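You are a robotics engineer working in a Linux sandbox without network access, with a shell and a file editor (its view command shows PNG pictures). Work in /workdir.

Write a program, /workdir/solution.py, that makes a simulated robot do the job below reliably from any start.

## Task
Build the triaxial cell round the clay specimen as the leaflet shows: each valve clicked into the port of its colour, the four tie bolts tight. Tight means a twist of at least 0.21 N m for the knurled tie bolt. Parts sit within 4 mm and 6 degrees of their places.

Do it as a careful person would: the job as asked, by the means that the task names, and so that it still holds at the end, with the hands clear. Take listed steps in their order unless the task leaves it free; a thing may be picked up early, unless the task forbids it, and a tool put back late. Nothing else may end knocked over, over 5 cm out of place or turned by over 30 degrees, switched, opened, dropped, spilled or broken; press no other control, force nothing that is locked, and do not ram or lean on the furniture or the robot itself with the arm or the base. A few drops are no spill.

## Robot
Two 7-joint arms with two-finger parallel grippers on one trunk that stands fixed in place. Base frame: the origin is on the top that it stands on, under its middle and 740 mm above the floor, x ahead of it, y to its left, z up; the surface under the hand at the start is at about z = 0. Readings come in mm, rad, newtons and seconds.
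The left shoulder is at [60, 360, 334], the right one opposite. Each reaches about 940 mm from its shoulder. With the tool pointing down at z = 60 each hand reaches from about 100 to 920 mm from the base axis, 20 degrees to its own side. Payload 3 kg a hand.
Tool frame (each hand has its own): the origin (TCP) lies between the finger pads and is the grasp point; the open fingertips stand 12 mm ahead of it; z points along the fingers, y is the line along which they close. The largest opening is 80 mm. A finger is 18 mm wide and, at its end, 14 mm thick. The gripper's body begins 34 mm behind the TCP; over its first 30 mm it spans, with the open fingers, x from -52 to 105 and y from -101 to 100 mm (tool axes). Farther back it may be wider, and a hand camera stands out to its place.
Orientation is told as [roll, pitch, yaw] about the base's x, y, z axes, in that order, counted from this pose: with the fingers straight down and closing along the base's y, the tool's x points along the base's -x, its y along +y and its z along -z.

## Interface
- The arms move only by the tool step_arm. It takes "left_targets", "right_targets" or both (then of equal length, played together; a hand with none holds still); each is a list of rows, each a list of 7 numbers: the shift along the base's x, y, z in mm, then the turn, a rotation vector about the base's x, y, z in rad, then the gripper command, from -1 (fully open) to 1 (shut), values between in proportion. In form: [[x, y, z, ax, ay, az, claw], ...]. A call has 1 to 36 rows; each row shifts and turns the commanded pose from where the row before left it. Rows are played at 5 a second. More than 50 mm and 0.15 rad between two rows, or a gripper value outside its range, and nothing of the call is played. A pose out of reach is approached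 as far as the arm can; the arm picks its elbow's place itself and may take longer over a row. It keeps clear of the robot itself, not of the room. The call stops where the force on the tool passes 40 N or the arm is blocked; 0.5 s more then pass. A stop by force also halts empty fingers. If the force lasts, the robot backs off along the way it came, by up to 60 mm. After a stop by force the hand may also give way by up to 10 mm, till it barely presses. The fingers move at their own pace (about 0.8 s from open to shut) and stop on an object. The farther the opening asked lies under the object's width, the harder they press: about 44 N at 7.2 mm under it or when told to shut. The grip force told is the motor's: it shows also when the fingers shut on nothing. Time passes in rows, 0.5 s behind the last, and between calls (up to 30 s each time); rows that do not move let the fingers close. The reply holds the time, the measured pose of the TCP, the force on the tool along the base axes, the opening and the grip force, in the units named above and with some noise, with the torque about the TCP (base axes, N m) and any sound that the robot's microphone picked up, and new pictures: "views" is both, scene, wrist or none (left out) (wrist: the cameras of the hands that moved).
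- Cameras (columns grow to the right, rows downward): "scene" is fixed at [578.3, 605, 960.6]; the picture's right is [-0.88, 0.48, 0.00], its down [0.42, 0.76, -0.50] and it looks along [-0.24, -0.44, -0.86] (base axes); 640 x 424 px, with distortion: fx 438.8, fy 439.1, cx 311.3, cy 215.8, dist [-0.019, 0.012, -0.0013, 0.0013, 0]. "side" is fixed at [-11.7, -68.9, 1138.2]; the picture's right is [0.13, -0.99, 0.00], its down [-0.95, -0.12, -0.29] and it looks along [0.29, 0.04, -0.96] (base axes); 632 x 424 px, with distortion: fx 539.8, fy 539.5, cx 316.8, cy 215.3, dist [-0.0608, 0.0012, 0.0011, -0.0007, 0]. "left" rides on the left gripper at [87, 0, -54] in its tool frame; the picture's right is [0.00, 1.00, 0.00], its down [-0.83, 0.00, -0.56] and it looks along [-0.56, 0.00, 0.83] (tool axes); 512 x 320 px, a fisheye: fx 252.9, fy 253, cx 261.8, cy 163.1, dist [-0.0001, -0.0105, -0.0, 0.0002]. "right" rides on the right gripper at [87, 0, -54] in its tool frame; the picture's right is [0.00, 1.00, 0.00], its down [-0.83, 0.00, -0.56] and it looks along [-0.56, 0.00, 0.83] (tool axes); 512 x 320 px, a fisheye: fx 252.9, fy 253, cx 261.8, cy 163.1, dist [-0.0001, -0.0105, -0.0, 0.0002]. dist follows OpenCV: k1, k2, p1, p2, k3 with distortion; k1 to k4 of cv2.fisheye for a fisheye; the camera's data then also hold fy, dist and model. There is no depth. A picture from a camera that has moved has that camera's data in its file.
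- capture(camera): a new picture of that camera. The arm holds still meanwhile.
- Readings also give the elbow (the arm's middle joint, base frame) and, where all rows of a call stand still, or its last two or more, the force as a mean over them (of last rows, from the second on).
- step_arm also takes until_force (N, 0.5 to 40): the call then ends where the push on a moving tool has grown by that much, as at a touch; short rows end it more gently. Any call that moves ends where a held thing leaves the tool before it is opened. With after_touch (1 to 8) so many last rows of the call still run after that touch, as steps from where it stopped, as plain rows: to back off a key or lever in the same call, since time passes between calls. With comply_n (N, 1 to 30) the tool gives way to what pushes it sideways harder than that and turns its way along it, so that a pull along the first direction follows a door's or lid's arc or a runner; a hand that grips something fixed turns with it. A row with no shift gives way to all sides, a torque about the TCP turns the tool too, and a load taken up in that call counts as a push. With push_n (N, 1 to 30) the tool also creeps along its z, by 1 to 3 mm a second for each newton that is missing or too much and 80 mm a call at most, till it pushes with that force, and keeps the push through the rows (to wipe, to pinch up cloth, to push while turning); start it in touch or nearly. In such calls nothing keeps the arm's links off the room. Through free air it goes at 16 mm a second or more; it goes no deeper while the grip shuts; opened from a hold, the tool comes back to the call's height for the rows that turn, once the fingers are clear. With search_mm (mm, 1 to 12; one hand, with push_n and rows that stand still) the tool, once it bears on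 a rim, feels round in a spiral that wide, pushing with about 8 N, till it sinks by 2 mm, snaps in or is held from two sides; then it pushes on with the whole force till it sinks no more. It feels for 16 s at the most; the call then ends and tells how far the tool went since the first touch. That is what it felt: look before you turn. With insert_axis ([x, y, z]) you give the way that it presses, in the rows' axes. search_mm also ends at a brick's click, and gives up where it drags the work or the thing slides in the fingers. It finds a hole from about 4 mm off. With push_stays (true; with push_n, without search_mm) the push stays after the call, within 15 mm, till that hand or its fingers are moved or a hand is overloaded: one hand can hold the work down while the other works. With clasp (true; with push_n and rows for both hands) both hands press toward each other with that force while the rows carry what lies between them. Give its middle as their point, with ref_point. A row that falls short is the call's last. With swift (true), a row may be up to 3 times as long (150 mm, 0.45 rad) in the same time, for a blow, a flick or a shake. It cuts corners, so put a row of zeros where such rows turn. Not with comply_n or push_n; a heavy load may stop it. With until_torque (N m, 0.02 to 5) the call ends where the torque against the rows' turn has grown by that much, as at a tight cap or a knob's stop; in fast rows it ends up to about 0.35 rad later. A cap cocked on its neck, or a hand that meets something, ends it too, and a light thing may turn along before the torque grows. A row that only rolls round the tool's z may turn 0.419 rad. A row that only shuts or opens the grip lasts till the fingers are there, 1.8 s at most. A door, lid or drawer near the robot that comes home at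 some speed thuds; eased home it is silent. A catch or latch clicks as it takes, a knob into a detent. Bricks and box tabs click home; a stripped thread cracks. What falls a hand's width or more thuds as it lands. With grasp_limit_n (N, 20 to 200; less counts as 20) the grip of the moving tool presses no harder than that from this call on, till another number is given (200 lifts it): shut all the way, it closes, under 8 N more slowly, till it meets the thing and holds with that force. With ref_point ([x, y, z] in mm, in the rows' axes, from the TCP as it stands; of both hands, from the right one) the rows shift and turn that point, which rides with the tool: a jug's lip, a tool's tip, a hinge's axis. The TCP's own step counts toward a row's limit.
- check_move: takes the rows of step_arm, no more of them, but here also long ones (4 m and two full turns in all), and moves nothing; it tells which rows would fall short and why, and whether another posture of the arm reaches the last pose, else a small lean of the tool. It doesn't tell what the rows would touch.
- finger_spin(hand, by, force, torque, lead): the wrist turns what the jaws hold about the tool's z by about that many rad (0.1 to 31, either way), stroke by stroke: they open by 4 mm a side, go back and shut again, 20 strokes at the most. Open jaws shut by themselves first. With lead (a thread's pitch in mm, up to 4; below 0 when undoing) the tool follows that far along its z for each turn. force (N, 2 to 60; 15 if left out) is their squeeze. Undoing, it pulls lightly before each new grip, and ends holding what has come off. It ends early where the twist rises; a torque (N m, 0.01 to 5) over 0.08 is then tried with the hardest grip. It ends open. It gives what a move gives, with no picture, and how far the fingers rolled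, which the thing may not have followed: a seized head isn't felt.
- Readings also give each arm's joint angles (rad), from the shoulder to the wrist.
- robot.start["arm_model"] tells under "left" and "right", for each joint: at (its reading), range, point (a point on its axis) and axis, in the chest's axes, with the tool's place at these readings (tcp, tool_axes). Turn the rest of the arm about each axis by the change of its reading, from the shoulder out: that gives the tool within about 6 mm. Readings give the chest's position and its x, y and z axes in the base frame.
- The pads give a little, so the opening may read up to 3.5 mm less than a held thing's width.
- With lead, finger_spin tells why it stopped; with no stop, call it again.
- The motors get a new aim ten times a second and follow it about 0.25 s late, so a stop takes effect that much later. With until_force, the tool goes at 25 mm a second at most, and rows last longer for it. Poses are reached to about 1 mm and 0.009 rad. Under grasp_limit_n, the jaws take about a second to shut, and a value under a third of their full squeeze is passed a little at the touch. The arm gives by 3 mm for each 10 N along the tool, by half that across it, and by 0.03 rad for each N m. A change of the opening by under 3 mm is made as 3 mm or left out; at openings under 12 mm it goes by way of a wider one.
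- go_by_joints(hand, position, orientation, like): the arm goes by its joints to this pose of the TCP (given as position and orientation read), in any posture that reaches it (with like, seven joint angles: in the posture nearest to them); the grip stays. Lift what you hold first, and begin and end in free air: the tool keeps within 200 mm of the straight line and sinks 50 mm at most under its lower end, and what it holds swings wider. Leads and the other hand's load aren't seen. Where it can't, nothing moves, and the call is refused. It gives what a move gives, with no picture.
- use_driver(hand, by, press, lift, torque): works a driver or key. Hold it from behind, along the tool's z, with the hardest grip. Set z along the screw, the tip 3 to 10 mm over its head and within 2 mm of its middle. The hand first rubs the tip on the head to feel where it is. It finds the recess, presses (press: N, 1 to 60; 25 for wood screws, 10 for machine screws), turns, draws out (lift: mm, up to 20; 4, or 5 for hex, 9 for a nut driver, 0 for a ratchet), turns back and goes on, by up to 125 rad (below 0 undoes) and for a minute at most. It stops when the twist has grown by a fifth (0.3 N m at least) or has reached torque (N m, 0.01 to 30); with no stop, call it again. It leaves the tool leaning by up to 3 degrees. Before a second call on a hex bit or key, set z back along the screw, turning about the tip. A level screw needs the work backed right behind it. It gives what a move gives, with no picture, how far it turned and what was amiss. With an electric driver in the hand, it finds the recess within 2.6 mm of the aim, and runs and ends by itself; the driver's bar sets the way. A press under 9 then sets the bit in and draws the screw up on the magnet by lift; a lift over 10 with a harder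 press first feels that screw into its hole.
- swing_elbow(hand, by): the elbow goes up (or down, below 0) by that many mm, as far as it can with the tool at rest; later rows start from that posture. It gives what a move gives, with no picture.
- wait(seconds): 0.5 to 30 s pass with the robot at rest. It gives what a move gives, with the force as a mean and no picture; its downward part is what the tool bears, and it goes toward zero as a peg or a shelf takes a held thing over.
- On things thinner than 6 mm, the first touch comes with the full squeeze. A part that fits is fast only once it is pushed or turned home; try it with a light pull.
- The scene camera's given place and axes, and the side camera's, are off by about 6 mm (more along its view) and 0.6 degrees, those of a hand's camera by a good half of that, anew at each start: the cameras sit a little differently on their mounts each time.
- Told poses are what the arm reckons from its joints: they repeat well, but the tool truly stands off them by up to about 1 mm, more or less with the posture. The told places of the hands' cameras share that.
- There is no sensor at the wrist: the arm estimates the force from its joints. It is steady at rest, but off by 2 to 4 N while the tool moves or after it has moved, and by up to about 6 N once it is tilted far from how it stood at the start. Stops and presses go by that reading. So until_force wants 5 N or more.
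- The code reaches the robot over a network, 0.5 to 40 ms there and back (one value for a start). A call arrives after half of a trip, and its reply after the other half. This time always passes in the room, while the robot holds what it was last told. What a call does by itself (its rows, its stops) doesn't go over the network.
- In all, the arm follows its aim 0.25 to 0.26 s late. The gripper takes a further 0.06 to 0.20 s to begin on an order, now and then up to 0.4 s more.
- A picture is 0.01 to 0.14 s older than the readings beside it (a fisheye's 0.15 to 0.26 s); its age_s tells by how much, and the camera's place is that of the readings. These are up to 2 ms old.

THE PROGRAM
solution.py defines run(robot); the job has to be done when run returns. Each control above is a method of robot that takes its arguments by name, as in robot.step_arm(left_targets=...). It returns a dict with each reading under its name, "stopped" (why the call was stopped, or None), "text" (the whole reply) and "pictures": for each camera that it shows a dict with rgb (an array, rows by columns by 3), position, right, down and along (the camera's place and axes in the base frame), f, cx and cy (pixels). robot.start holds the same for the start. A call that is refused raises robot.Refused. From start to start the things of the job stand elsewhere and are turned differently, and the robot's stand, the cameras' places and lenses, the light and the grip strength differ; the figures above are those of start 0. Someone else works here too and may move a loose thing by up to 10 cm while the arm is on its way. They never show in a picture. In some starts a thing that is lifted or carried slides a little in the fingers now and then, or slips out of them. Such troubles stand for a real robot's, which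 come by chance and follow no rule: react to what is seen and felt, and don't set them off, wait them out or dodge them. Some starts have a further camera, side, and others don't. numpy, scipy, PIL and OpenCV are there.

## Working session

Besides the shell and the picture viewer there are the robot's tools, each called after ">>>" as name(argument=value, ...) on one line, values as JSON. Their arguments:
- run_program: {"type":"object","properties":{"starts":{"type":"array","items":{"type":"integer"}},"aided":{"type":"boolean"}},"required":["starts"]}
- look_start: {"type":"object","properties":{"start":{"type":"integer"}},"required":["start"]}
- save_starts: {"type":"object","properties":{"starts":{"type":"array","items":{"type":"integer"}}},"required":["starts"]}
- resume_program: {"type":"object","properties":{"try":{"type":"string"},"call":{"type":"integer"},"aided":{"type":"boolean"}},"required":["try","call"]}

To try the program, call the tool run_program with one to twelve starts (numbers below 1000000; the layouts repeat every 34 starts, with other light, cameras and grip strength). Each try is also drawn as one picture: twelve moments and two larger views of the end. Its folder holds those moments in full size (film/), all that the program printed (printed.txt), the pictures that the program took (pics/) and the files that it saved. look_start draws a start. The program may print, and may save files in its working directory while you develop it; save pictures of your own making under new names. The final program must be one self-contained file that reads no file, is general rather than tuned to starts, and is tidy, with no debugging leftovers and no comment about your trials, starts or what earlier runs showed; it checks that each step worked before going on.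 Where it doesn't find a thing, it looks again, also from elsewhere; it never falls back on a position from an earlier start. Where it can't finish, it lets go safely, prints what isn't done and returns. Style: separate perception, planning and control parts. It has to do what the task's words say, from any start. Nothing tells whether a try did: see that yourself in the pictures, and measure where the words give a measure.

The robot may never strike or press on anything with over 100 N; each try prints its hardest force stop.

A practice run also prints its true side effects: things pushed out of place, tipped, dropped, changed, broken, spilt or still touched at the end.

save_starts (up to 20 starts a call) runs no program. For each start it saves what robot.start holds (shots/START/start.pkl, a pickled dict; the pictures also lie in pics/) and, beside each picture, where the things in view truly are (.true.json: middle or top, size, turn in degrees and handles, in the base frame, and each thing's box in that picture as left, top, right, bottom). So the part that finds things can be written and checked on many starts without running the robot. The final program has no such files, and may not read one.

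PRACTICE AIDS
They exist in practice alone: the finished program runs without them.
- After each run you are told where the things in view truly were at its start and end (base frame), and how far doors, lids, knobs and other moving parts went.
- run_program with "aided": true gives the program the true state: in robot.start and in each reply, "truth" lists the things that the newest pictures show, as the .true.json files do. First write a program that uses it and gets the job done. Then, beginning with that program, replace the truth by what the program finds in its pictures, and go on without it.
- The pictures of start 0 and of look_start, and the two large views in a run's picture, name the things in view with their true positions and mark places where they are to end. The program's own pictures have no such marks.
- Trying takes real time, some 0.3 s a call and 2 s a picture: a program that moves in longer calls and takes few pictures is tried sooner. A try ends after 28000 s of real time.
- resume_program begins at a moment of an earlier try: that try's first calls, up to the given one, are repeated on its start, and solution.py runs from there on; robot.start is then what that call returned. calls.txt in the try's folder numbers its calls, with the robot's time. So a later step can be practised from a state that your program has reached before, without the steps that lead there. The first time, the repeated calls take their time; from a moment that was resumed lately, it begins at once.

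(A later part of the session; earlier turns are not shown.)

```bash
cd /workdir && sed -n 1,150p src/f_plan.py; cat dev/off2.py dev/t_lay.py dev/t_hang4.py dev/t_mc.py dev/edit.py
```

```text
def load_spheres(name, held):
    """Spheres round a part that the tool holds at the pose held."""
    kind = kind_of(name)
    if kind == "plate":
        parts = [beads([x, -46, 10], [x, 46, 10], 14, 1.3) for x in (-46, -15, 15, 46)]
    elif kind == "ring":
        parts = [np.c_[circle(43, 2.5, 16), np.full(16, 4.5)]]
    elif kind == "chamber":
        parts = [beads([0, 0, 46], [0, 0, 94], 48), np.c_[circle(38, 9, 16), np.full(16, 10)]]
    else:
        parts = []
        for radius, bottom, top in TURNED[kind]:
            if top - bottom >= 2 * radius:
                parts.append(beads([0, 0, bottom + radius], [0, 0, top - radius], radius * 1.2, 1.5))
            else:
                half = (top - bottom) / 2
                parts.append(np.c_[circle(radius - half, bottom + half, 8), np.full(8, half + 1)])
    spheres = np.vstack(parts)
    return np.c_[held(spheres[:, :3]), spheres[:, 3]]


def robot_solids(chain):
    """The foot and column that an arm stands on."""
    foot = Pose([*chain.shoulder[:2], 0])
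    shapes = [Solid.cylinder(72, 0, 80), Solid.cylinder(60, 0, 300), Solid.block((-160, 15), (-95, 95), (0, 18)),
              Solid.block((-145, 15), (-72, 72), (0, 85)), Solid.block((-115, 10), (-60, 60), (0, 120))]
    return [s.at(foot) for s in shapes]


def keep_out(chain):
    """Spheres round an arm's foot, which the robot does not let a hand enter."""
    return np.array([vec(chain.shoulder[:2], z, 103) for z in (73, 102, 131)])


MAST = [Solid.cylinder(46, 0, 85), Solid.block((-118, 74), (-30, 30), (80, 110)),
        Solid.cylinder(21, 0, 1000).at(Pose([-4, 0, 100], turn(-EY * 0.212)))]


class Room:
    """Tells how near one arm comes to everything else.  Gaps are capped at FAR."""

    FAR = 60.0
    LINK_MARGIN = 18.0

    def __init__(self, chain, other, other_spheres, solids, shunned):
        self.chain, self.shunned = chain, shunned
        self.own = robot_solids(chain)
        self.solids = solids + MAST + robot_solids(other)
        self.other = np.vstack([other_spheres, beads(other.shoulder * [1, 1, 0.2], other.shoulder, 56, 1.2)])
        self.other[self.other[:, 3] > 40, 3] += self.LINK_MARGIN
        self.feet = [keep_out(chain), keep_out(other)]

    def gaps(self, centres, radii, solids):
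        """Each sphere's distance from the solids."""
        gaps = np.full(centres.shape[:-1], self.FAR)
        radii = np.broadcast_to(radii, gaps.shape)
        low, high = (np.moveaxis(centres, -1, 0) + sign * (radii + self.FAR) for sign in (-1, 1))
        lowest, highest = low.reshape(3, -1).min(1, initial=np.inf), high.reshape(3, -1).max(1, initial=-np.inf)
        for solid in solids:
            extent = np.abs(solid.pose.R) @ (solid.half + solid.rounding * vec(1, 1, 0))
            first, last = solid.pose.p - extent, solid.pose.p + extent
            if (lowest < last).all() and (highest > first).all():
                near = (low[2] < last[2]) & (low[0] < last[0]) & (low[1] < last[1])
                near &= (high[0] > first[0]) & (high[1] > first[1])
                gaps[near] = np.minimum(gaps[near], solid.distance(centres[near]) - radii[near])
        return gaps

    def from_spheres(self, centres, radii, groups):
        """Each sphere's distance from groups of other spheres."""
        gaps = np.full(centres.shape[:-1], self.FAR)
        radii = np.broadcast_to(radii, gaps.shape)
        for group in groups:
            where, size = group[:, :3], group[:, 3]
            low, high = (where - size[:, None]).min(0) - self.FAR, (where + size[:, None]).max(0) + self.FAR
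            near = ((centres + radii[..., None] > low) & (centres - radii[..., None] < high)).all(-1)
            if near.any():
                gaps[near] = np.minimum(gaps[near], (cdist(centres[near], where) - size).min(1) - radii[near])
        return gaps

    def tool_gaps(self, p, R, carried):
        """Gaps (..., n) of the carried spheres at tool poses, whatever the posture."""
        centres = carried[:, :3] @ np.swapaxes(R, -1, -2) + p[..., None, :]
        return np.minimum(self.gaps(centres, carried[:, 3], self.solids + self.own),
                          2 * self.from_spheres(centres, carried[:, 3], self.feet))

    def arm_gaps(self, q, carried):
        """Gaps (..., n) of the links' spheres, then of the carried ones."""
        chain = self.chain
        centres = chain.spheres(q, carried)
        radii = vec(chain.links[:, 3], carried[:, 3])
        link = vec(chain.link_of, np.full(len(carried), 6))
        gaps = np.minimum(self.gaps(centres, radii, self.solids), self.from_spheres(centres, radii, [self.other]))
        gaps = np.minimum(gaps, 2 * self.from_spheres(centres, radii, self.feet))
        gaps[..., link == 0] = np.maximum(gaps[..., link == 0], self.FAR)
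        outer, far = link >= 3, (link >= 4) & (radii > 12)
        gaps[..., outer] = np.minimum(gaps[..., outer], self.gaps(centres[..., outer, :], radii[outer], self.own))
        for k in np.flatnonzero(link <= 2):
            apart = norm(centres[..., far, :] - centres[..., k, None, :]) - radii[far] - radii[k]
            gaps[..., far] = np.minimum(gaps[..., far], apart + 10)
        lifted = np.flatnonzero(radii > 8)
        gaps[..., lifted] = np.minimum(gaps[..., lifted], centres[..., lifted, 2] - radii[lifted])
        return gaps, centres[..., 2] - radii


def ease(gaps, radii):
    """One figure for a set of gaps, in which fingers need less room than links.

    15 is comfortable and 3 is the least that will do.
    """
    return (gaps * np.interp(radii, [5, 12, 25, 45], [3.5, 1.5, 1.3, 0.6])).min(-1)


def crowding(clearance):
    return np.where(clearance < 3, np.inf, np.maximum(18 - clearance, 0) ** 2 / 25)


def between(way, count):
    """Positions and rotations at count steps along each leg of a way of poses."""
    p, R = [way[0].p], [way[0].R]
    share = np.arange(1, count + 1)[:, None] / count
    for a, b in zip(way, way[1:]):
        twist = a.twist_to(b)
        p.extend(a.p + share * twist[:3])
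        R.extend(turn(share * twist[3:]) @ a.R)
    return np.array(p), np.array(R)


# A way is a list of tool poses joined by straight moves.  It is entered at its last pose.
Option = namedtuple("Option", "cost way note")
Plan = namedtuple("Plan", "cost hand option entry inner")


def follow(room, q, p, R, carried):
    """Costs of running through the poses (n, steps) from postures q, and the last postures."""
    chain = room.chain
    radii = vec(chain.links[:, 3], carried[:, 3])
    cost, worst = np.zeros(len(q)), np.full(len(q), np.inf)
    q = q.copy()
    for k in range(p.shape[1]):
        live = np.flatnonzero(np.isfinite(cost))
        moved = chain.track(q[live], p[live, k], R[live, k])
        slack = chain.slack(moved)
        sound = (slack > 0.04) & (np.abs(moved - q[live]).max(-1) < 0.6) & (moved[:, 3] > 0.62)
        sound &= norm(chain.forward(moved)[0] - p[live, k]) < 1.5
        q[live] = moved
        worst[live] = np.minimum(worst[live], ease(room.arm_gaps(moved, carried)[0], radii))
        strain = 25 * np.maximum(0.3 - slack, 0) ** 2 + 6 * np.maximum(1.0 - moved[:, 3], 0) ** 2
        cost[live] = np.where(sound & (worst[live] >= 3), np.maximum(cost[live], strain), np.inf)
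    return cost + crowding(worst), q

from off import *
def P(t): return Pose(*t)
class Run:
    def __init__(s,pat):
        s.d=d=sorted(glob.glob('/workdir/runs/'+pat))[-1]
        s.S=pickle.load(open(d+'/shots.pkl','rb')); s.st=pickle.load(open(d+'/start.pkl','rb')); e=pickle.load(open(d+'/end.pkl','rb'))
        s.things={n:P(t) for n,t in e['things'].items()}
        s.chains={h:Chain(s.st,h) for h in('left','right')}; s.eyes={h:Eye() for h in s.chains}
        for x in s.S: s.eyes[x['cam']].note(s.tool(x),x['pic'])
        for h,y in s.eyes.items(): y.correction=P(e['eyes'][h][:2]); y.white=e['eyes'][h][2]; y.calibrated=True
        s.fixed=MAST+robot_solids(s.chains['left'])+robot_solids(s.chains['right'])
    def tool(s,x,h=None):
        z=x['state']; h=h or x['cam']; return Pose(z[h+'_position'],Rotation.from_euler('xyz',z[h+'_orientation']).as_matrix()@TOOL_DOWN)
    def view(s,i):
        x=s.S[i]; h=x['cam']; z=x['state']; v=View(x['pic'],s.eyes[h],z[h+'_width'],arm_spheres(s.chains,z,h)).behind(s.fixed)
        v.truth=x['truth']; v.things={n:P(t) for n,t in x['things'].items() if n!='unseen'}; v.loads={h:(l[0],Pose(l[1],l[2])) for h,l in x['loads'].items()}; v.hand=h; v.i=i; return v
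    def truth(s,idx):
        T={}
        for i in idx:
            for t in s.S[i]['truth'] or []: T[(t['name'],tuple(t['centre']))]=t
        return list(T.values())
from t_mc import *
def hold(a,n):
    for b in j.arms: b.load=None
    a.load=n; a.grip=GRIPS[kind_of(n)]; a.held=Pose.tool(a.grip.height*EZ).inverse(); a.asked_opening=0
for k in list(L)[::int(sys.argv[1])]:
    T=L[k]; row=[]; t=time.time()
    for phase,n in((None,'bolt 1'),('bolt 2','bolt 2'),('piston','piston')):
        j.things.clear(); j.things.update(scene(T,phase) if phase else {a:p for a,p in T.items() if a!=n})
        for a in j.arms:
            hold(a,n); o=j.rig.other(a); side=a.chain.side
            p=j.plans(a,hovering_options(vec(300,60*side,0),400,0.0),other_q=PARKING[0])
            v=None
            if p:
                a.q0=p[0].entry; mid=middle_of(n,p[0].option.way[0]*a.held)
                v=j.plans(o,viewing_options(o.eye,mid,220,side*np.pi/2,6.0,(1.1,0.9,1.3)),other_q=p[0].entry)
            s=f"{p[0].cost:.0f}/{v[0].cost:.0f}({v[0].option.cost:.1f})" if v else 'NONE'
            try:
                a.load=n; lp=j.laying_plan(a); tool=lp.option.way[0]
                s+=f" t{angle_between(tool.axis,-EZ):.2f} c{lp.cost:.0f} re{min(j.cost_of(n,settled(n,tool*a.held)),99):.0f}"
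            except Trouble: s+=' NOLAY'
            row.append(s)
    print(k,' | '.join(row),round(time.time()-t),flush=True)
from hang import *
import time
src=open('/workdir/tmp/src_064/d3_find.py').read(); old=src[src.index('def measure_hanging'):src.index('def measure_held')].replace('def measure_hanging','def old_hang'); exec(old)
for k,x in enumerate(H):
    v=hview(x); held=Pose(*x['held']); n=x['name']; t=time.time()
    b=measure_hanging(v,n,held); t=time.time()-t; a=old_hang(v,n,held)
    if norm(a.pose.p-b.pose.p)>0.01 or t>0.2:
        f=lambda m:(round(m.quality,2),m.pose.p.round(1),htruth(dict(x,held=(m.pose.p,m.pose.R)),v),np.degrees(angle_between((v.tool*m.pose).axis,EZ)).round(1))
        print(k,x['run'],n,f'{t:.1f}s','old',f(a),'new',f(b))
from offplan import *
import sys,time
L={k:{n:Pose(*t) for n,t in T.items()} for k,T in pickle.load(open('/workdir/tmp/layouts.pkl','rb')).items()}
r=Run('057_start2'); j=shop(r,r.view(90).things)
ORDER=VALVES+list(SEATS)+BOLTS+['piston','anvil']
def scene(T,name):
    base=T['base']; S=dict(T)
    for n in ORDER[:ORDER.index(name)]:
        S[n]=Pose.flat(vec(base(PORTS[VALVES.index(n)])[:2],12)) if n in VALVES else Pose.flat(vec(base(BOLT_HOLES[BOLTS.index(n)])[:2],12)) if n in BOLTS else Pose.flat(vec(base.p[:2],SEATS.get(n,(148,))[0]),base.yaw)
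    del S[name]; return S
def sample(kind,rng):
    while True:
        k=list(L)[rng.integers(len(L))]; T=L[k]; name=rng.choice([n for n in ORDER if kind_of(n)==kind]); S=scene(T,name); j.things.clear(); j.things.update(S)
        yaw=rng.uniform(0,6.28); home=middle_of(name,T[name])*[1,1,0]; look=look_of(name); rest=next(x for x in look.rests if abs(x.pose.axis[2])<0.5)
        out={'valve':0,'specimen':50,'bolt':rng.uniform(110,150),'piston':rng.uniform(70,130),'anvil':0,'cap':0}[kind]
        if kind in STUBBY: rest=look.rests[rng.choice([0,0,1,2])]
        c=home+out*heading(yaw)+rng.normal(0,35 if out==0 else 10)*heading(yaw)+rng.normal(0,35)*heading(yaw+1.57)
        room=j.rig.room(j.arms[0])
        for rs in [rest]+(list(look.leanings[:4]) if kind=='bolt' else []):
            p=Pose.flat(c,yaw)*rs.pose
            pts=np.vstack([np.c_[p(np.linspace(a,b,12)[:,None]*EZ),np.full(12,rr)][(2 if b-a<3*rr else 1):-(2 if b-a<3*rr else 1)] for rr,a,b in TURNED[kind]])
            if room.gaps(pts[:,:3],pts[:,3],room.solids+room.own).min()>0: j.things[name]=p; return k,name,p
if __name__=='__main__':
  for kind in sys.argv[2:]:
    rng=np.random.default_rng(5); res=[]; t=time.time()
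    for i in range(int(sys.argv[1])):
        k,n,p=sample(kind,rng); j.able=j.arms
        how='d'
        if not j.cost_of(n,p)<50:
            how='p' if j.cost_of(n,p,pinches,j.arms)<50 else 's' if j.cost_of(n,p,j.shoves,j.arms)<50 else '-'
            if hasattr(j,'drags') and how in 's-' and j.cost_of(n,p,j.drags,j.arms)<50: how={'s':'b','-':'g'}[how]
        res.append(how)
    print(kind,''.join(res),{h:res.count(h) for h in set(res)},round(time.time()-t),flush=True)
def sub(f,a,b,n=1):
    f='/workdir/'+f; s=open(f).read(); assert s.count(a)>=1,(f,a); assert n==0 or s.count(a)==n,(f,a,s.count(a)); open(f,'w').write(s.replace(a,b))
def cut(f,a,b,new):
    f='/workdir/'+f; s=open(f).read(); i=s.index(a); k=s.index(b,i); open(f,'w').write(s[:i]+new+s[k:])
```

```bash
cd /workdir && cat src/d2_looks.py; cat tmp/x5.py; cat dev/hooks.py
```

```text
# ============================================================================
# Perception: what the parts look like
# ============================================================================

def outline(x, y, z):
    corners = [vec(x[i], y[j], z) for i, j in ((0, 0), (1, 0), (1, 1), (0, 1))]
    return list(zip(corners, corners[1:] + corners[:1]))


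def box_edges(solid):
    (x, y, z) = np.array([solid.pose.p - solid.half, solid.pose.p + solid.half]).T
    return outline(x, y, z[0]) + outline(x, y, z[1])


def grid(x, y, z):
    return np.array(list(itertools.product(*map(np.atleast_1d, (x, y, z)))), float)


def trace(rims, lines, spacing):
    """Points along level circles (radius, centre) and straight lines, with their directions."""
    points, tangents = [np.zeros((0, 3))], [np.zeros((0, 3))]
    for radius, centre in rims:
        spokes = circle(1, 0, int(np.clip(2 * np.pi * radius / spacing, 10, 120)))
        points.append(radius * spokes + (centre if np.ndim(centre) else centre * EZ))
        tangents.append(np.cross(EZ, spokes))
    for a, b in lines:
        a, b = vec(a), vec(b)
        count = int(np.clip(norm(b - a) / spacing, 3, 50))
        points.append(np.linspace(a, b, count + 2)[1:-1])
        tangents.append(np.tile(unit(b - a), (count, 1)))
    return np.vstack(points), np.vstack(tangents)


# A way for a part to lie, turned by up to swing either way, and the clues that give it away.
# A clue is (paint, points) that have that paint, ("not " + paint, points), or
# ("edge", points, directions).  The search goes through them in their order.
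# A rest with a handicap is easily mistaken, and has to fit that much better.
Rest = namedtuple("Rest", "pose swing clues handicap", defaults=[0.0])


class Look:
    """A part's edges, for measuring its pose, and its rests, the usual one first, for searching.

    Leanings are rests with one end propped up on something else.  The hallmark is a clue that
    has to hold in a close look.
    """

    def __init__(self, rests, rims=(), walls=(), lines=(), least=0.55, leanings=(), hallmark=None):
        self.rests, self.rims, self.walls, self.lines = rests, list(rims), walls, list(lines)
        self.least, self.leanings, self.hallmark = least, leanings, hallmark

    def edges(self, eye, spacing):
        """Edge points and directions as seen from a point in the part's frame."""
        lines = list(self.lines)
        for radius, bottom, top in self.walls:
            if norm(eye[:2]) > 1.5 * radius:
                for side in (1, -1):
                    foot = radius * heading(bearing(eye) + side * np.arccos(radius / norm(eye[:2])))
                    lines.append((foot + bottom * EZ, foot + top * EZ))
        return trace(self.rims, lines, spacing)


def edge_clue(rims=(), lines=(), spacing=8):
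    return ("edge", *trace(rims, lines, spacing))


def upright(clues, height=0.0, swing=0.0):
    return Rest(Pose(height * EZ), swing, clues)


def on_its_side(kind, clues=(), slope=0.0, handicap=0.0):
    sections = TURNED[kind]
    radius, _, top = sections[-1]
    sides = [(vec(0, s * r, a), vec(0, s * r, b)) for r, a, b in sections for s in (1, -1)]
    edges = edge_clue(lines=sides + [(vec(0, -radius, top), vec(0, radius, top))], spacing=max(top / 12, 4))
    height = max(r * np.cos(slope) - z * np.sin(slope) for r, *ends in sections for z in ends)
    pose = Pose([-top / 2 * np.cos(slope), 0, height], turn(EY * (np.pi / 2 - slope)))
    return Rest(pose, np.pi, [*clues, edges], handicap)


def on_its_head(kind, clues=()):
    radius, bottom, top = TURNED[kind][-1]
    return Rest(Pose(top * EZ, turn(EY * np.pi)), 0.0, [*clues, edge_clue([(radius, bottom)], spacing=4)])


def painted(paint, radius, bottom, top):
    """Clues to a section of a round part that lies on its side."""
    along = np.linspace(bottom, top, 5)[[2, 1, 3]]
    return [(paint, grid(0, (0, -0.6 * radius, 0.6 * radius), along)),
            ("not " + paint, np.vstack([grid(0, (-radius - 7, radius + 7), along[1:]), grid(0, (-6, 6), top + 7)]))]


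def arches(radius, heights):
    """A clue to the upper halves of the rims of a round part that lies on its side."""
    name, points, tangents = edge_clue([(radius, height) for height in heights], spacing=5)
    return name, points[points[:, 0] < 1], tangents[points[:, 0] < 1]


def valve_look(colour):
    head, beside = painted(colour, *TURNED["valve"][-1])
    body = ("yellow", grid(0, (-4, 4), (16, 22, 28)))
    lying = on_its_side("valve", [head, body, (beside[0], np.vstack([beside[1], grid(0, 0, (2, 6))]))], np.radians(5))
    upended = on_its_head("valve", [(colour, circle(8.5, 36, 8)), ("yellow", circle(6, 13, 6)),
                                    (beside[0], circle(22, 40, 8))])
    leanings = [on_its_side("valve", lying.clues[:-1], slope, 0.05) for slope in (-0.35, -0.7, 0.55)]
    return Look([lying, upended], [(8, 47), (9.8, 45), (9.8, 32), (8, 11.8), (2.5, 0)],
                [(4, 3, 12), (8, 12, 32), (9.8, 32, 45)], leanings=leanings)


def block_look(kind, holes, patches):
    edges = box_edges(SHAPES[kind][0])
    clues = [("wood", patches), edge_clue(lines=edges[4:], spacing=15)]
    return Look([upright(clues, swing=np.pi / 2)], holes, lines=edges)


def leaflet_look():
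    sides = [LEAFLET_FACE([a, b]) for a, b in outline((0, 297), (-210, 210), 0)]
    margin = LEAFLET_FACE(np.vstack([grid(8, (0, -100, 100), 0), grid((12, 90), (-203, 203), 0)]))
    beside = np.vstack([grid(-14, (0, -100, 100, -200, 200), 0), LEAFLET_FACE(grid((12, 60), (-230, 230), 0))])
    clues = [("paper", margin), ("not paper", beside), edge_clue(lines=sides[3:], spacing=25),
             edge_clue(lines=sides[::2], spacing=20)]
    return Look([upright(clues, swing=0.6)], lines=sides, least=0.45)


def base_look():
    deck = box_edges(SHAPES["base"][0])
    discs = [(13.7, p + 0.6 * EZ) for p in PORTS]
    holes = [(4.1, p + DECK * EZ) for p in BOLT_HOLES]
    clues = [(colour, p + circle(10, 0, 6)) for colour, p in zip(COLOURS, PORTS)]
    clues += [edge_clue(discs + holes), edge_clue(lines=deck[4:], spacing=15)]
    return Look([upright(clues, swing=np.pi)], discs + holes + [(4.2, p + 0.5 * EZ) for p in PORTS], lines=deck)


def plate_look():
    face = box_edges(SHAPES["plate"][0])[4:]
    holes = [(4.6, p + PLATE_FACE * EZ) for p in BOLT_HOLES]
    clues = [("blue", circle(38, PLATE_FACE, 8)), ("not blue", circle(8, 40, 4)),
             edge_clue(lines=face, spacing=12), edge_clue(holes + [(16, 46)])]
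    bush = [(16, 46), (7.1, 46), (16, PLATE_FACE)]
    return Look([upright(clues, swing=np.pi)], holes + bush, [(16, PLATE_FACE, 46)], face)


def make_looks():
    ring = [("red", circle(43, 3, 16)), ("not red", circle(31, 3, 8)), edge_clue([(46.5, 3), (39.5, 3)])]
    stone = [("cream", circle(12, 6, 6)), ("not cream", circle(28, 6, 8)), edge_clue([(19, 6.4)], spacing=5)]
    specimen = [("brown", circle(12, 70, 6)), ("brown", circle(12, 8, 6)), edge_clue([(19, 76)], spacing=5)]
    cap = [edge_clue([(19, 21)], spacing=6), edge_clue([(8.85, 21)], spacing=4), ("grey", circle(13, 21, 6))]
    fallen_cap = [arches(19, (21, 0)), ("grey", circle(10, 10.5, 6))]
    chamber = [edge_clue([(46, z)], spacing=12) for z in (115.7, 25, 140)]
    bands = [("cream", grid(-44, (0, -14, 14), (30, 110))), ("grey", grid(-44, (-14, 14), (12, 48, 92, 128))),
             edge_clue(lines=[(vec(-44.5, -18, z), vec(-44.5, 18, z)) for z in (25, 35.5, 105.7, 115.7)])]
    bolt, knob = [("yellow", circle(8, 185, 6)), edge_clue([(14, 191)], spacing=4)], painted("yellow", 13, 174, 191)
    streaks = [edge_clue(lines=[(vec(0, y, 0), vec(0, y, 115)) for y in ys], spacing=s)
               for ys, s in (((0,), 12), ((-3, 3), 5))]
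    steel = ("steel", grid(0, (-3, 3), (10, 34, 57, 81, 105)))
    piston = [*streaks, steel, ("not edgy", grid(0, (-3, 0, 3), (-7, -11, 122, 126)))]
    anvil = [("dark", circle(7, 16, 6)), ("not dark", circle(28, 11, 8))]
    return {
        "base": base_look(),
        "plate": plate_look(),
        "leaflet": leaflet_look(),
        "tray": block_look("tray", [], grid((0, -10, 115, -115), (40, -40), 8)),
        "valve stand": block_look("valve stand", [(4.8, p) for p in grid((-57, -19, 19, 57), 0, 22)],
                                  grid((0, -78, 78), (13, -13), 22)),
        "bolt rack": block_look("bolt rack", [], grid((0, -115, 115, 60, -60), (20, -20), 50)),
        **{f"valve {colour}": valve_look(colour) for colour in COLOURS},
        "ring": Look([upright(ring, 17), upright(ring)], [(46.5, 4.7), (39.9, 4.7)]),
        "stone": Look([upright(stone, 17), upright(stone)], [(19, 6.4), (19, 0)]),
        "specimen": Look([upright(specimen), on_its_side("specimen", painted("brown", 19, 0, 76))],
                         [(19, 76), (19, 0)], [(19, 0, 76)]),
        "cap": Look([upright(cap), on_its_head("cap", cap[2:]), on_its_side("cap", fallen_cap)],
                    [(19, 21), (8.85, 21), (19, 0)], [(19, 0, 21)], hallmark=("steel", fallen_cap[1][1])),
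        "chamber": Look([upright(chamber), on_its_side("chamber", bands, handicap=0.18)],
                        [(46, z) for z in (0, 25, 35.5, 105.7, 115.7, 140)], [(46, 0, 140)], least=0.4),
        "bolt": Look([upright(bolt, 6), on_its_side("bolt", knob, 0.06)],
                     [(13.55, 191), (13.55, 177), (7.9, 168)], [(13.55, 177, 191), (3.9, 0, 167)],
                     leanings=[on_its_side("bolt", knob, slope, 0.04)
                               for slope in (-0.1, -0.26, -0.42, -0.6, 0.2, 0.35)],
                     hallmark=("yellow", circle(4, 184, 6))),
        "piston": Look([upright([edge_clue([(5.5, 114.5)], spacing=2)], 6), on_its_side("piston", piston)],
                       [(4.5, 115), (6, 113.5)], [(6, 3, 113)],
                       leanings=[on_its_side("piston", piston, slope, 0.06) for slope in (0.25, 0.5, 0.75)],
                       hallmark=steel),
        "anvil": Look([upright(anvil + [edge_clue([(12.5, 20)], spacing=4)]), on_its_head("anvil", anvil),
                       on_its_side("anvil", painted("dark", 13, 0, 22))],
                      [(13, 0), (13, 19.5), (10.5, 22)], [(13, 0, 19.5)], hallmark=("steel", anvil[0][1])),
    }


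LOOKS = make_looks()


def look_of(name):
    return LOOKS.get(name) or LOOKS.get(kind_of(name))


traced(Workshop,'calibrate',lambda s,f,arm:f"{arm.hand} q{f.quality:.2f} {f.pose.p} {np.degrees(f.pose.yaw):.2f} {arm.eye.correction.p} {np.degrees(rotvec_of(arm.eye.correction.R))}")
traced(Workshop,'reach_for',lambda s,r,n,f,a: f"{n} {f.__name__} {r[1].hand} cost {r[1].cost:.1f} own {r[1].option.cost:.1f} park {r[1].parked[0]} able {[a.hand for a in s.able]}")
traced(Workshop,'laying_plan',lambda s,p,a: f"{p.hand} cost {p.cost:.1f} at {p.option.way[0].p}")
for n in('fit_valve','set_aside','stack','hand_over','insert_bolt','run_down','draw_tight','fit_piston','fit_anvil','seek','recover','shove'): traced(Builder,n)
traced(Builder,'draw_tight',lambda s,r,*a,**k:f'angle {r:.2f} z {s.things[a[0]].p[2]:.1f} '+str([(t['centre'],t['yaw']) for t in s.rig.reply.get('truth') or [] if t['name'].startswith('knur')]))
traced(Builder,'lower',lambda s,r,arm,tool,*a,**k:f'short {r:.1f} end off {(arm.pose(arm.held.p)-tool(arm.held.p)).round(1)} end {arm.pose(arm.held.p).round(1)}')
traced(Builder,'dab',lambda s,r,*a,**k:f'in at {r}')
traced(Arm,'starts_thread',lambda s,r,*a:f'{r} {state(s)}')
traced(Arm,'wind',lambda a,r,*x:f'{r[0]:.2f} {r[1]} '+str([(t['centre'][2],t['yaw']) for t in a.rig.reply.get('truth') or [] if t['name'].startswith('knur')]))
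traced(Builder,'press',lambda s,r,arm,tool,*a:f'{r} {state(arm)} short {arm.pose.p[2]-tool.p[2]:.1f}')
traced(Builder,'inspect',lambda s,r,n,view,*a:f'{n} ok')
traced(Builder,'gauge',lambda s,r,arm,*a:f'{r:.1f} held {arm.held.p}')
traced(Builder,'put_away'); traced(Builder,'sight_rod')
_ms=measure_swing
def measure_swing(view,name,tool,held):
    r=_ms(view,name,tool,held); log('   swing',name,f'#{view.index} q{r.quality:.2f} n{r.seen} was',held.p.round(1),'now',r.pose.p.round(1),'applied',G.get('true'),terr(name,tool*r.pose,view.truth)); return r
_lg=Workshop.let_go
def _lg2(s,arm):
    n=arm.load; z=arm.pose.p[2]; t=angle_between(arm.pose.axis,-EZ); r=_lg(s,arm); log('   let_go',n,f'tcp z {z:.0f} tilt {t:.2f} at',r.p.round(),s.rig.sounds[-2:]); return r
Workshop.let_go=_lg2
def _sg(robot):
    j=Builder(robot); j.persist(j.get_bearings)
    holes=j.things['bolt rack'](RACK_HOLES+RACK_FLOOR*EZ); home={n:holes[norm(holes-j.things[n].p).argmin()] for n in(*BOLTS,'piston')}
    near=min(BOLTS,key=lambda n:norm(home[n]-home['piston']))
    def borrow(n,sw):
        if any(a.load for a in j.arms): return
        j.able=j.arms
        def tilted(name,pose): return [o._replace(way=[t*Pose(R=turn(EY*sw)) for t in o.way]) for o in grasps(name,pose) if o.cost<1e-6 or not sw]
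        j.pick(n,tilted,j.arms); a=next(a for a in j.arms if a.load); G['true']=a.held.p.round(1)
        if sw: a.held=Pose.tool(GRIPS[kind_of(n)].height*EZ).inverse()
    def back(n):
        j.able=j.arms; j.borrowed[n]=home[n]; j.put_away(j.take(n)); G['true']=None
    def lay(n):
        j.persist(borrow,n,0.0,attempts=3); G['true']=None; j.persist(j.empty_hands,attempts=2)
    lay(near)
    try:
        j.persist(borrow,'piston',-0.06,attempts=1); j.persist(back,'piston',attempts=3)
    except Trouble: j.lost.clear()
    try: lay('piston'); j.persist(back,'piston',attempts=3)
    except Trouble: j.lost.clear()
    j.persist(back,near,attempts=3)
    j.stand_back(); log('>> done')
_run=_sg
LIMIT['clock']=1100
# ---- development hooks (not part of the final file) ----
import pickle,time,re,traceback,sys
np.set_printoptions(precision=2,suppress=True,linewidth=170)
LOG=open('log.txt','w'); SHOTS=[]; G={}
def log(*a):
    print(f"[{G['rig'].reply.get('clock',0):6.1f}]" if 'rig' in G else '',*a,file=LOG,flush=True)
def print(*a,**k): __import__('builtins').print(*a,**k) if k else log('>>',*a)
_look=Rig.look
def _look2(s,arm):
    cap=s.robot.capture; box={}
    class P:
        def __getattr__(_,k): return getattr(real,k)
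        def capture(_,**k): box['r']=cap(**k); return box['r']
    real=s.robot; s.robot=P()
    try: v=_look(s,arm)
    finally: s.robot=real
    r=box['r']; v.truth=r.get('truth'); v.index=len(SHOTS)
    SHOTS.append(dict(cam=arm.hand,tag=sys._getframe(1).f_code.co_name,pic=r['pictures'][arm.hand],truth=r.get('truth'),state={k:x for k,x in s.reply.items() if k not in('pictures','text','arm_model','truth')},
       things={n:(p.p,p.R) for n,p in s.things.items()},loads={h:(a.load,a.held.p,a.held.R) for h,a in s.arms.items() if a.load},corr=(arm.eye.correction.p,arm.eye.correction.R),white=arm.eye.white,calibrated=arm.eye.calibrated))
    return v
Rig.look=_look2
_rinit=Rig.__init__
def _rinit2(s,robot): _rinit(s,robot); G['rig']=s
Rig.__init__=_rinit2
def dump(robot):
    pickle.dump(SHOTS,open('shots.pkl','wb')); pickle.dump({k:v for k,v in G.get('start',robot.start).items() if k!='pictures'},open('start.pkl','wb'))
    rig=G['rig']; pickle.dump(dict(things={n:(p.p,p.R) for n,p in rig.things.items()},eyes={h:(a.eye.correction.p,a.eye.correction.R,a.eye.white) for h,a in rig.arms.items()}),open('end.pkl','wb'))
_run=run
def run(robot):
    t=time.time()
    try: _run(robot)
    except (Exception,Budget): log(traceback.format_exc())
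    try:
        T={}
        for cam in('scene','side','left','right'):
            try: r=robot.capture(camera=cam)
            except Exception: continue
            for x in r.get('truth') or []: T[x['name'],tuple(x['centre'])]=x
        pickle.dump(list(T.values()),open('truth_end.pkl','wb'))
    finally: log('real',round(time.time()-t),'cpu',round(time.process_time())); dump(robot)
NAMES={'cell base':'base','porous stone':'stone','clay specimen':'specimen','specimen top cap':'cap','seal ring':'ring','clear chamber':'chamber','top plate':'plate','loading piston':'piston','piston anvil':'anvil','knurled tie bolt':'bolt',**{f'{c} valve':f'valve {c}' for c in COLOURS}}
def terr(n,pose,T):
    if not T: return ''
    k=n if n in NAMES.values() else kind_of(n)
    mid=vec(0,-24,22) if n=='base' else vec(0,0,23) if n=='plate' else vec(0,0,TURNED[kind_of(n)][-1][2]/2) if kind_of(n) in TURNED else vec(0,0,0)
    c=[(pose(mid)-t['centre'],t) for t in T if NAMES.get(t['name'])==k]
    if not c: return 'no truth'
    e,t=min(c,key=lambda x:norm(x[0]))
    return f"err {e.round(1)} tilt {np.degrees(angle_between(pose.axis,EZ)):.1f}/{t['tilt']}"+(f" yaw {np.degrees(wrap(pose.yaw-np.radians(t['yaw']),np.pi/2)):.1f}" if n in('base','plate') else '')
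def extra(l):
    s=' | '.join(x for x in l['text'].split('\n') if x.strip() and not x.startswith(('head pan','left_','right_','chest','clock','left joints','right joints')))
    return re.sub(r'stops so far: [^|]*','',s).replace('stopped in row','@').replace("the force on the tool changed by as much as was asked; the commanded pose now lies on the row's line, as far along as the tool got",'touch')[:300]
def state(a):
    l=a.rig.reply; h=a.hand
    return f"{h[0].upper()} p={l[h+'_position']} F={l[h+'_wrist_force']} Tz={l[h+'_ft_torque'][2]} w={l[h+'_width']} g={l[h+'_gripper_force']}"
_call=Arm.call
def _call2(s,control,**k):
    try: r=_call(s,control,**k)
    except Trouble as t: log('   refused',t); raise
    e=extra(r).strip(' |')
    if e or any(x in k for x in('until_force','until_torque','push_n','grasp_limit_n')): log('   ',control,{a:b for a,b in k.items() if not a.endswith('targets') and a not in('like','position','orientation','hand')},state(s),e)
    return r
Arm.call=_call2
def traced(cls,name,after=None):
    f=getattr(cls,name)
    def g(s,*a,**k):
        if not after: log('==',name,*[x for x in a if isinstance(x,(str,int,float))])
        r=f(s,*a,**k)
        if after: log('  ',name,after(s,r,*a,**k))
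        return r
    g.title=name; setattr(cls,name,g)
_measure=measure
def measure(views,name,guess,*a,**k):
    r=_measure(views,name,guess,*a,**k); who=sys._getframe(1).f_code.co_name
    if who not in('find','calibrate','measure_held','measure_hanging','measure_around','measure_swing'): log('   measure',who,name,f'#{views[0].index} q{r.quality:.2f} n{r.seen} moved',(r.pose.p-guess.p).round(1),terr(name,r.pose,views[0].truth))
    return r
_ma=measure_around
def measure_around(views,name,guess):
    r=_ma(views,name,guess)
    if len(views)<12: log('   around',name,f'#{views[0].index} q{r.quality:.2f} n{r.seen} moved',(r.pose.p-guess.p).round(1),terr(name,r.pose,views[0].truth))
    return r
_mh=measure_held
def measure_held(view,name,held):
    r=_mh(view,name,held); log('   held',name,f'#{view.index} q{r.quality:.2f} n{r.seen} moved',held.twist_to(r.pose)*vec(1,1,1,57,57,57),terr(name,view.tool*r.pose,view.truth),'before',terr(name,view.tool*held,view.truth)); return r
_find=find
def find(views,name,*a,**k):
    r=_find(views,name,*a,**k)
    if len(views)<12 or r is None: log('   find',name,r and r.p,r and terr(name,r,views[0].truth))
    return r
traced(Workshop,'calibrate',lambda s,f,arm:f"{arm.hand} q{f.quality:.2f} {f.pose.p} {np.degrees(f.pose.yaw):.2f} {arm.eye.correction.p} {np.degrees(rotvec_of(arm.eye.correction.R))}")
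# snapshots for resuming
SNAPS=[]
def freeze(x):
    if isinstance(x,Pose): return ('Pose',x.p,x.R)
    if isinstance(x,Arm): return x.hand
    if isinstance(x,(Grip,WayOut)): return (type(x).__name__,*map(freeze,x))
    if isinstance(x,dict): return {k:freeze(v) for k,v in x.items()}
    if isinstance(x,list): return [freeze(v) for v in x]
    return x
def thaw(x):
    if isinstance(x,tuple) and x and isinstance(x[0],str): return globals()[x[0]](*map(thaw,x[1:]))
    if isinstance(x,dict): return {k:thaw(v) for k,v in x.items()}
    if isinstance(x,list): return [thaw(v) for v in x]
    return x
def snapshot(j,title):
    SNAPS.append(freeze(dict(clock=j.rig.reply.get('clock',0),title=title,things=j.things,job={k:v for k,v in vars(j).items() if k not in('rig','things','arms')},
      arms={a.hand:dict(arm={k:v for k,v in vars(a).items() if k not in('rig','robot','chain','eye','hand')},eye=dict(vars(a.eye),mounts=a.eye.mounts[-3:])) for a in j.arms})))
    pickle.dump(SNAPS,open('snaps.pkl','wb'))
def restore(j,s):
    s=thaw(s); j.things.update(s['things']); vars(j).update(s['job']); j.able=j.arms
    for a in j.arms: vars(a).update(s['arms'][a.hand]['arm']); vars(a.eye).update(s['arms'][a.hand]['eye'])
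_persist=Builder.persist
def _persist2(j,step,*a,**k):
    snapshot(j,' '.join([getattr(step,'title',step.__name__),*map(str,a)]))
    try: return _persist(j,step,*a,**k)
    except Trouble: raise
    except Exception: log(traceback.format_exc()); raise
Builder.persist=_persist2
class Resumed:
    def __init__(s,robot,d):
        s._r=robot; s.start={**pickle.load(open(d+'/start.pkl','rb')),**robot.start,'pictures':{}}
    def __getattr__(s,k): return getattr(s._r,k)
def resume(pattern,clock,first,prepare=None):
    global _run
    import glob
    d=sorted(glob.glob('/workdir/runs/'+pattern))[-1]
    def go(robot):
        j=Builder(Resumed(robot,d)); G['start']=j.rig.robot.start
        if prepare: prepare(j,d)
        else: restore(j,[s for s in pickle.load(open(d+'/snaps.pkl','rb')) if abs(s['clock']-clock)<0.06][-1])
        if callable(first): return first(j)
        steps=j.steps(); steps=steps[[t for t,_ in steps].index(first):]
        for t,s in steps: s()
        log('all done'); j.stand_back()
    _run=go
class Budget(BaseException): pass
LIMIT=dict(clock=2900,real=5400); T0=time.time()
_call3=Arm.call
def _call4(s,control,**k):
    if s.rig.reply.get('clock',0)>LIMIT['clock'] or time.time()-T0>LIMIT['real']: raise Budget('out of budget')
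    return _call3(s,control,**k)
Arm.call=_call4
# watch the stack and the base
W={}
_call5=Arm.call
def _call6(s,control,**k):
    r=_call5(s,control,**k); T=r.get('truth') or []
    b=[t for t in T if t['name']=='cell base']; c=[t for t in T if t['name']=='specimen top cap' and 138<t['centre'][2]<148]
    if b and c:
        b,c=b[0],c[0]; y=np.radians(b['yaw']); ax=np.array(b['centre'][:2])+24*np.array([-np.sin(y),np.cos(y)])
        now=dict(cap=np.array(c['centre'][:2])-ax,yaw=c['yaw']-b['yaw'],base=ax,byaw=b['yaw'],tilt=(b['tilt'],c['tilt']),t=r['clock'])
        if not W or norm(now['cap']-W['cap'])>1.45 or abs((now['yaw']-W['yaw']+180)%360-180)>2.5 or norm(ax-W['base'])>1.45 or abs(now['byaw']-W['byaw'])>1.5 or now['tilt']!=W['tilt']:
            rows=k.get(s.hand+'_targets'); log('!! stack',{a:np.round(x,1).tolist() for a,x in now.items() if a!='t'},'last seen',W.get('seen'),control,rows and np.sum(rows,0)[:6].round(2),'by',' < '.join(f.name for f in traceback.extract_stack()[::-1][1:9] if f.name not in('g','play','shift')),state(s)); W.update(now)
        W['seen']=r['clock']
    return r
Arm.call=_call6
```

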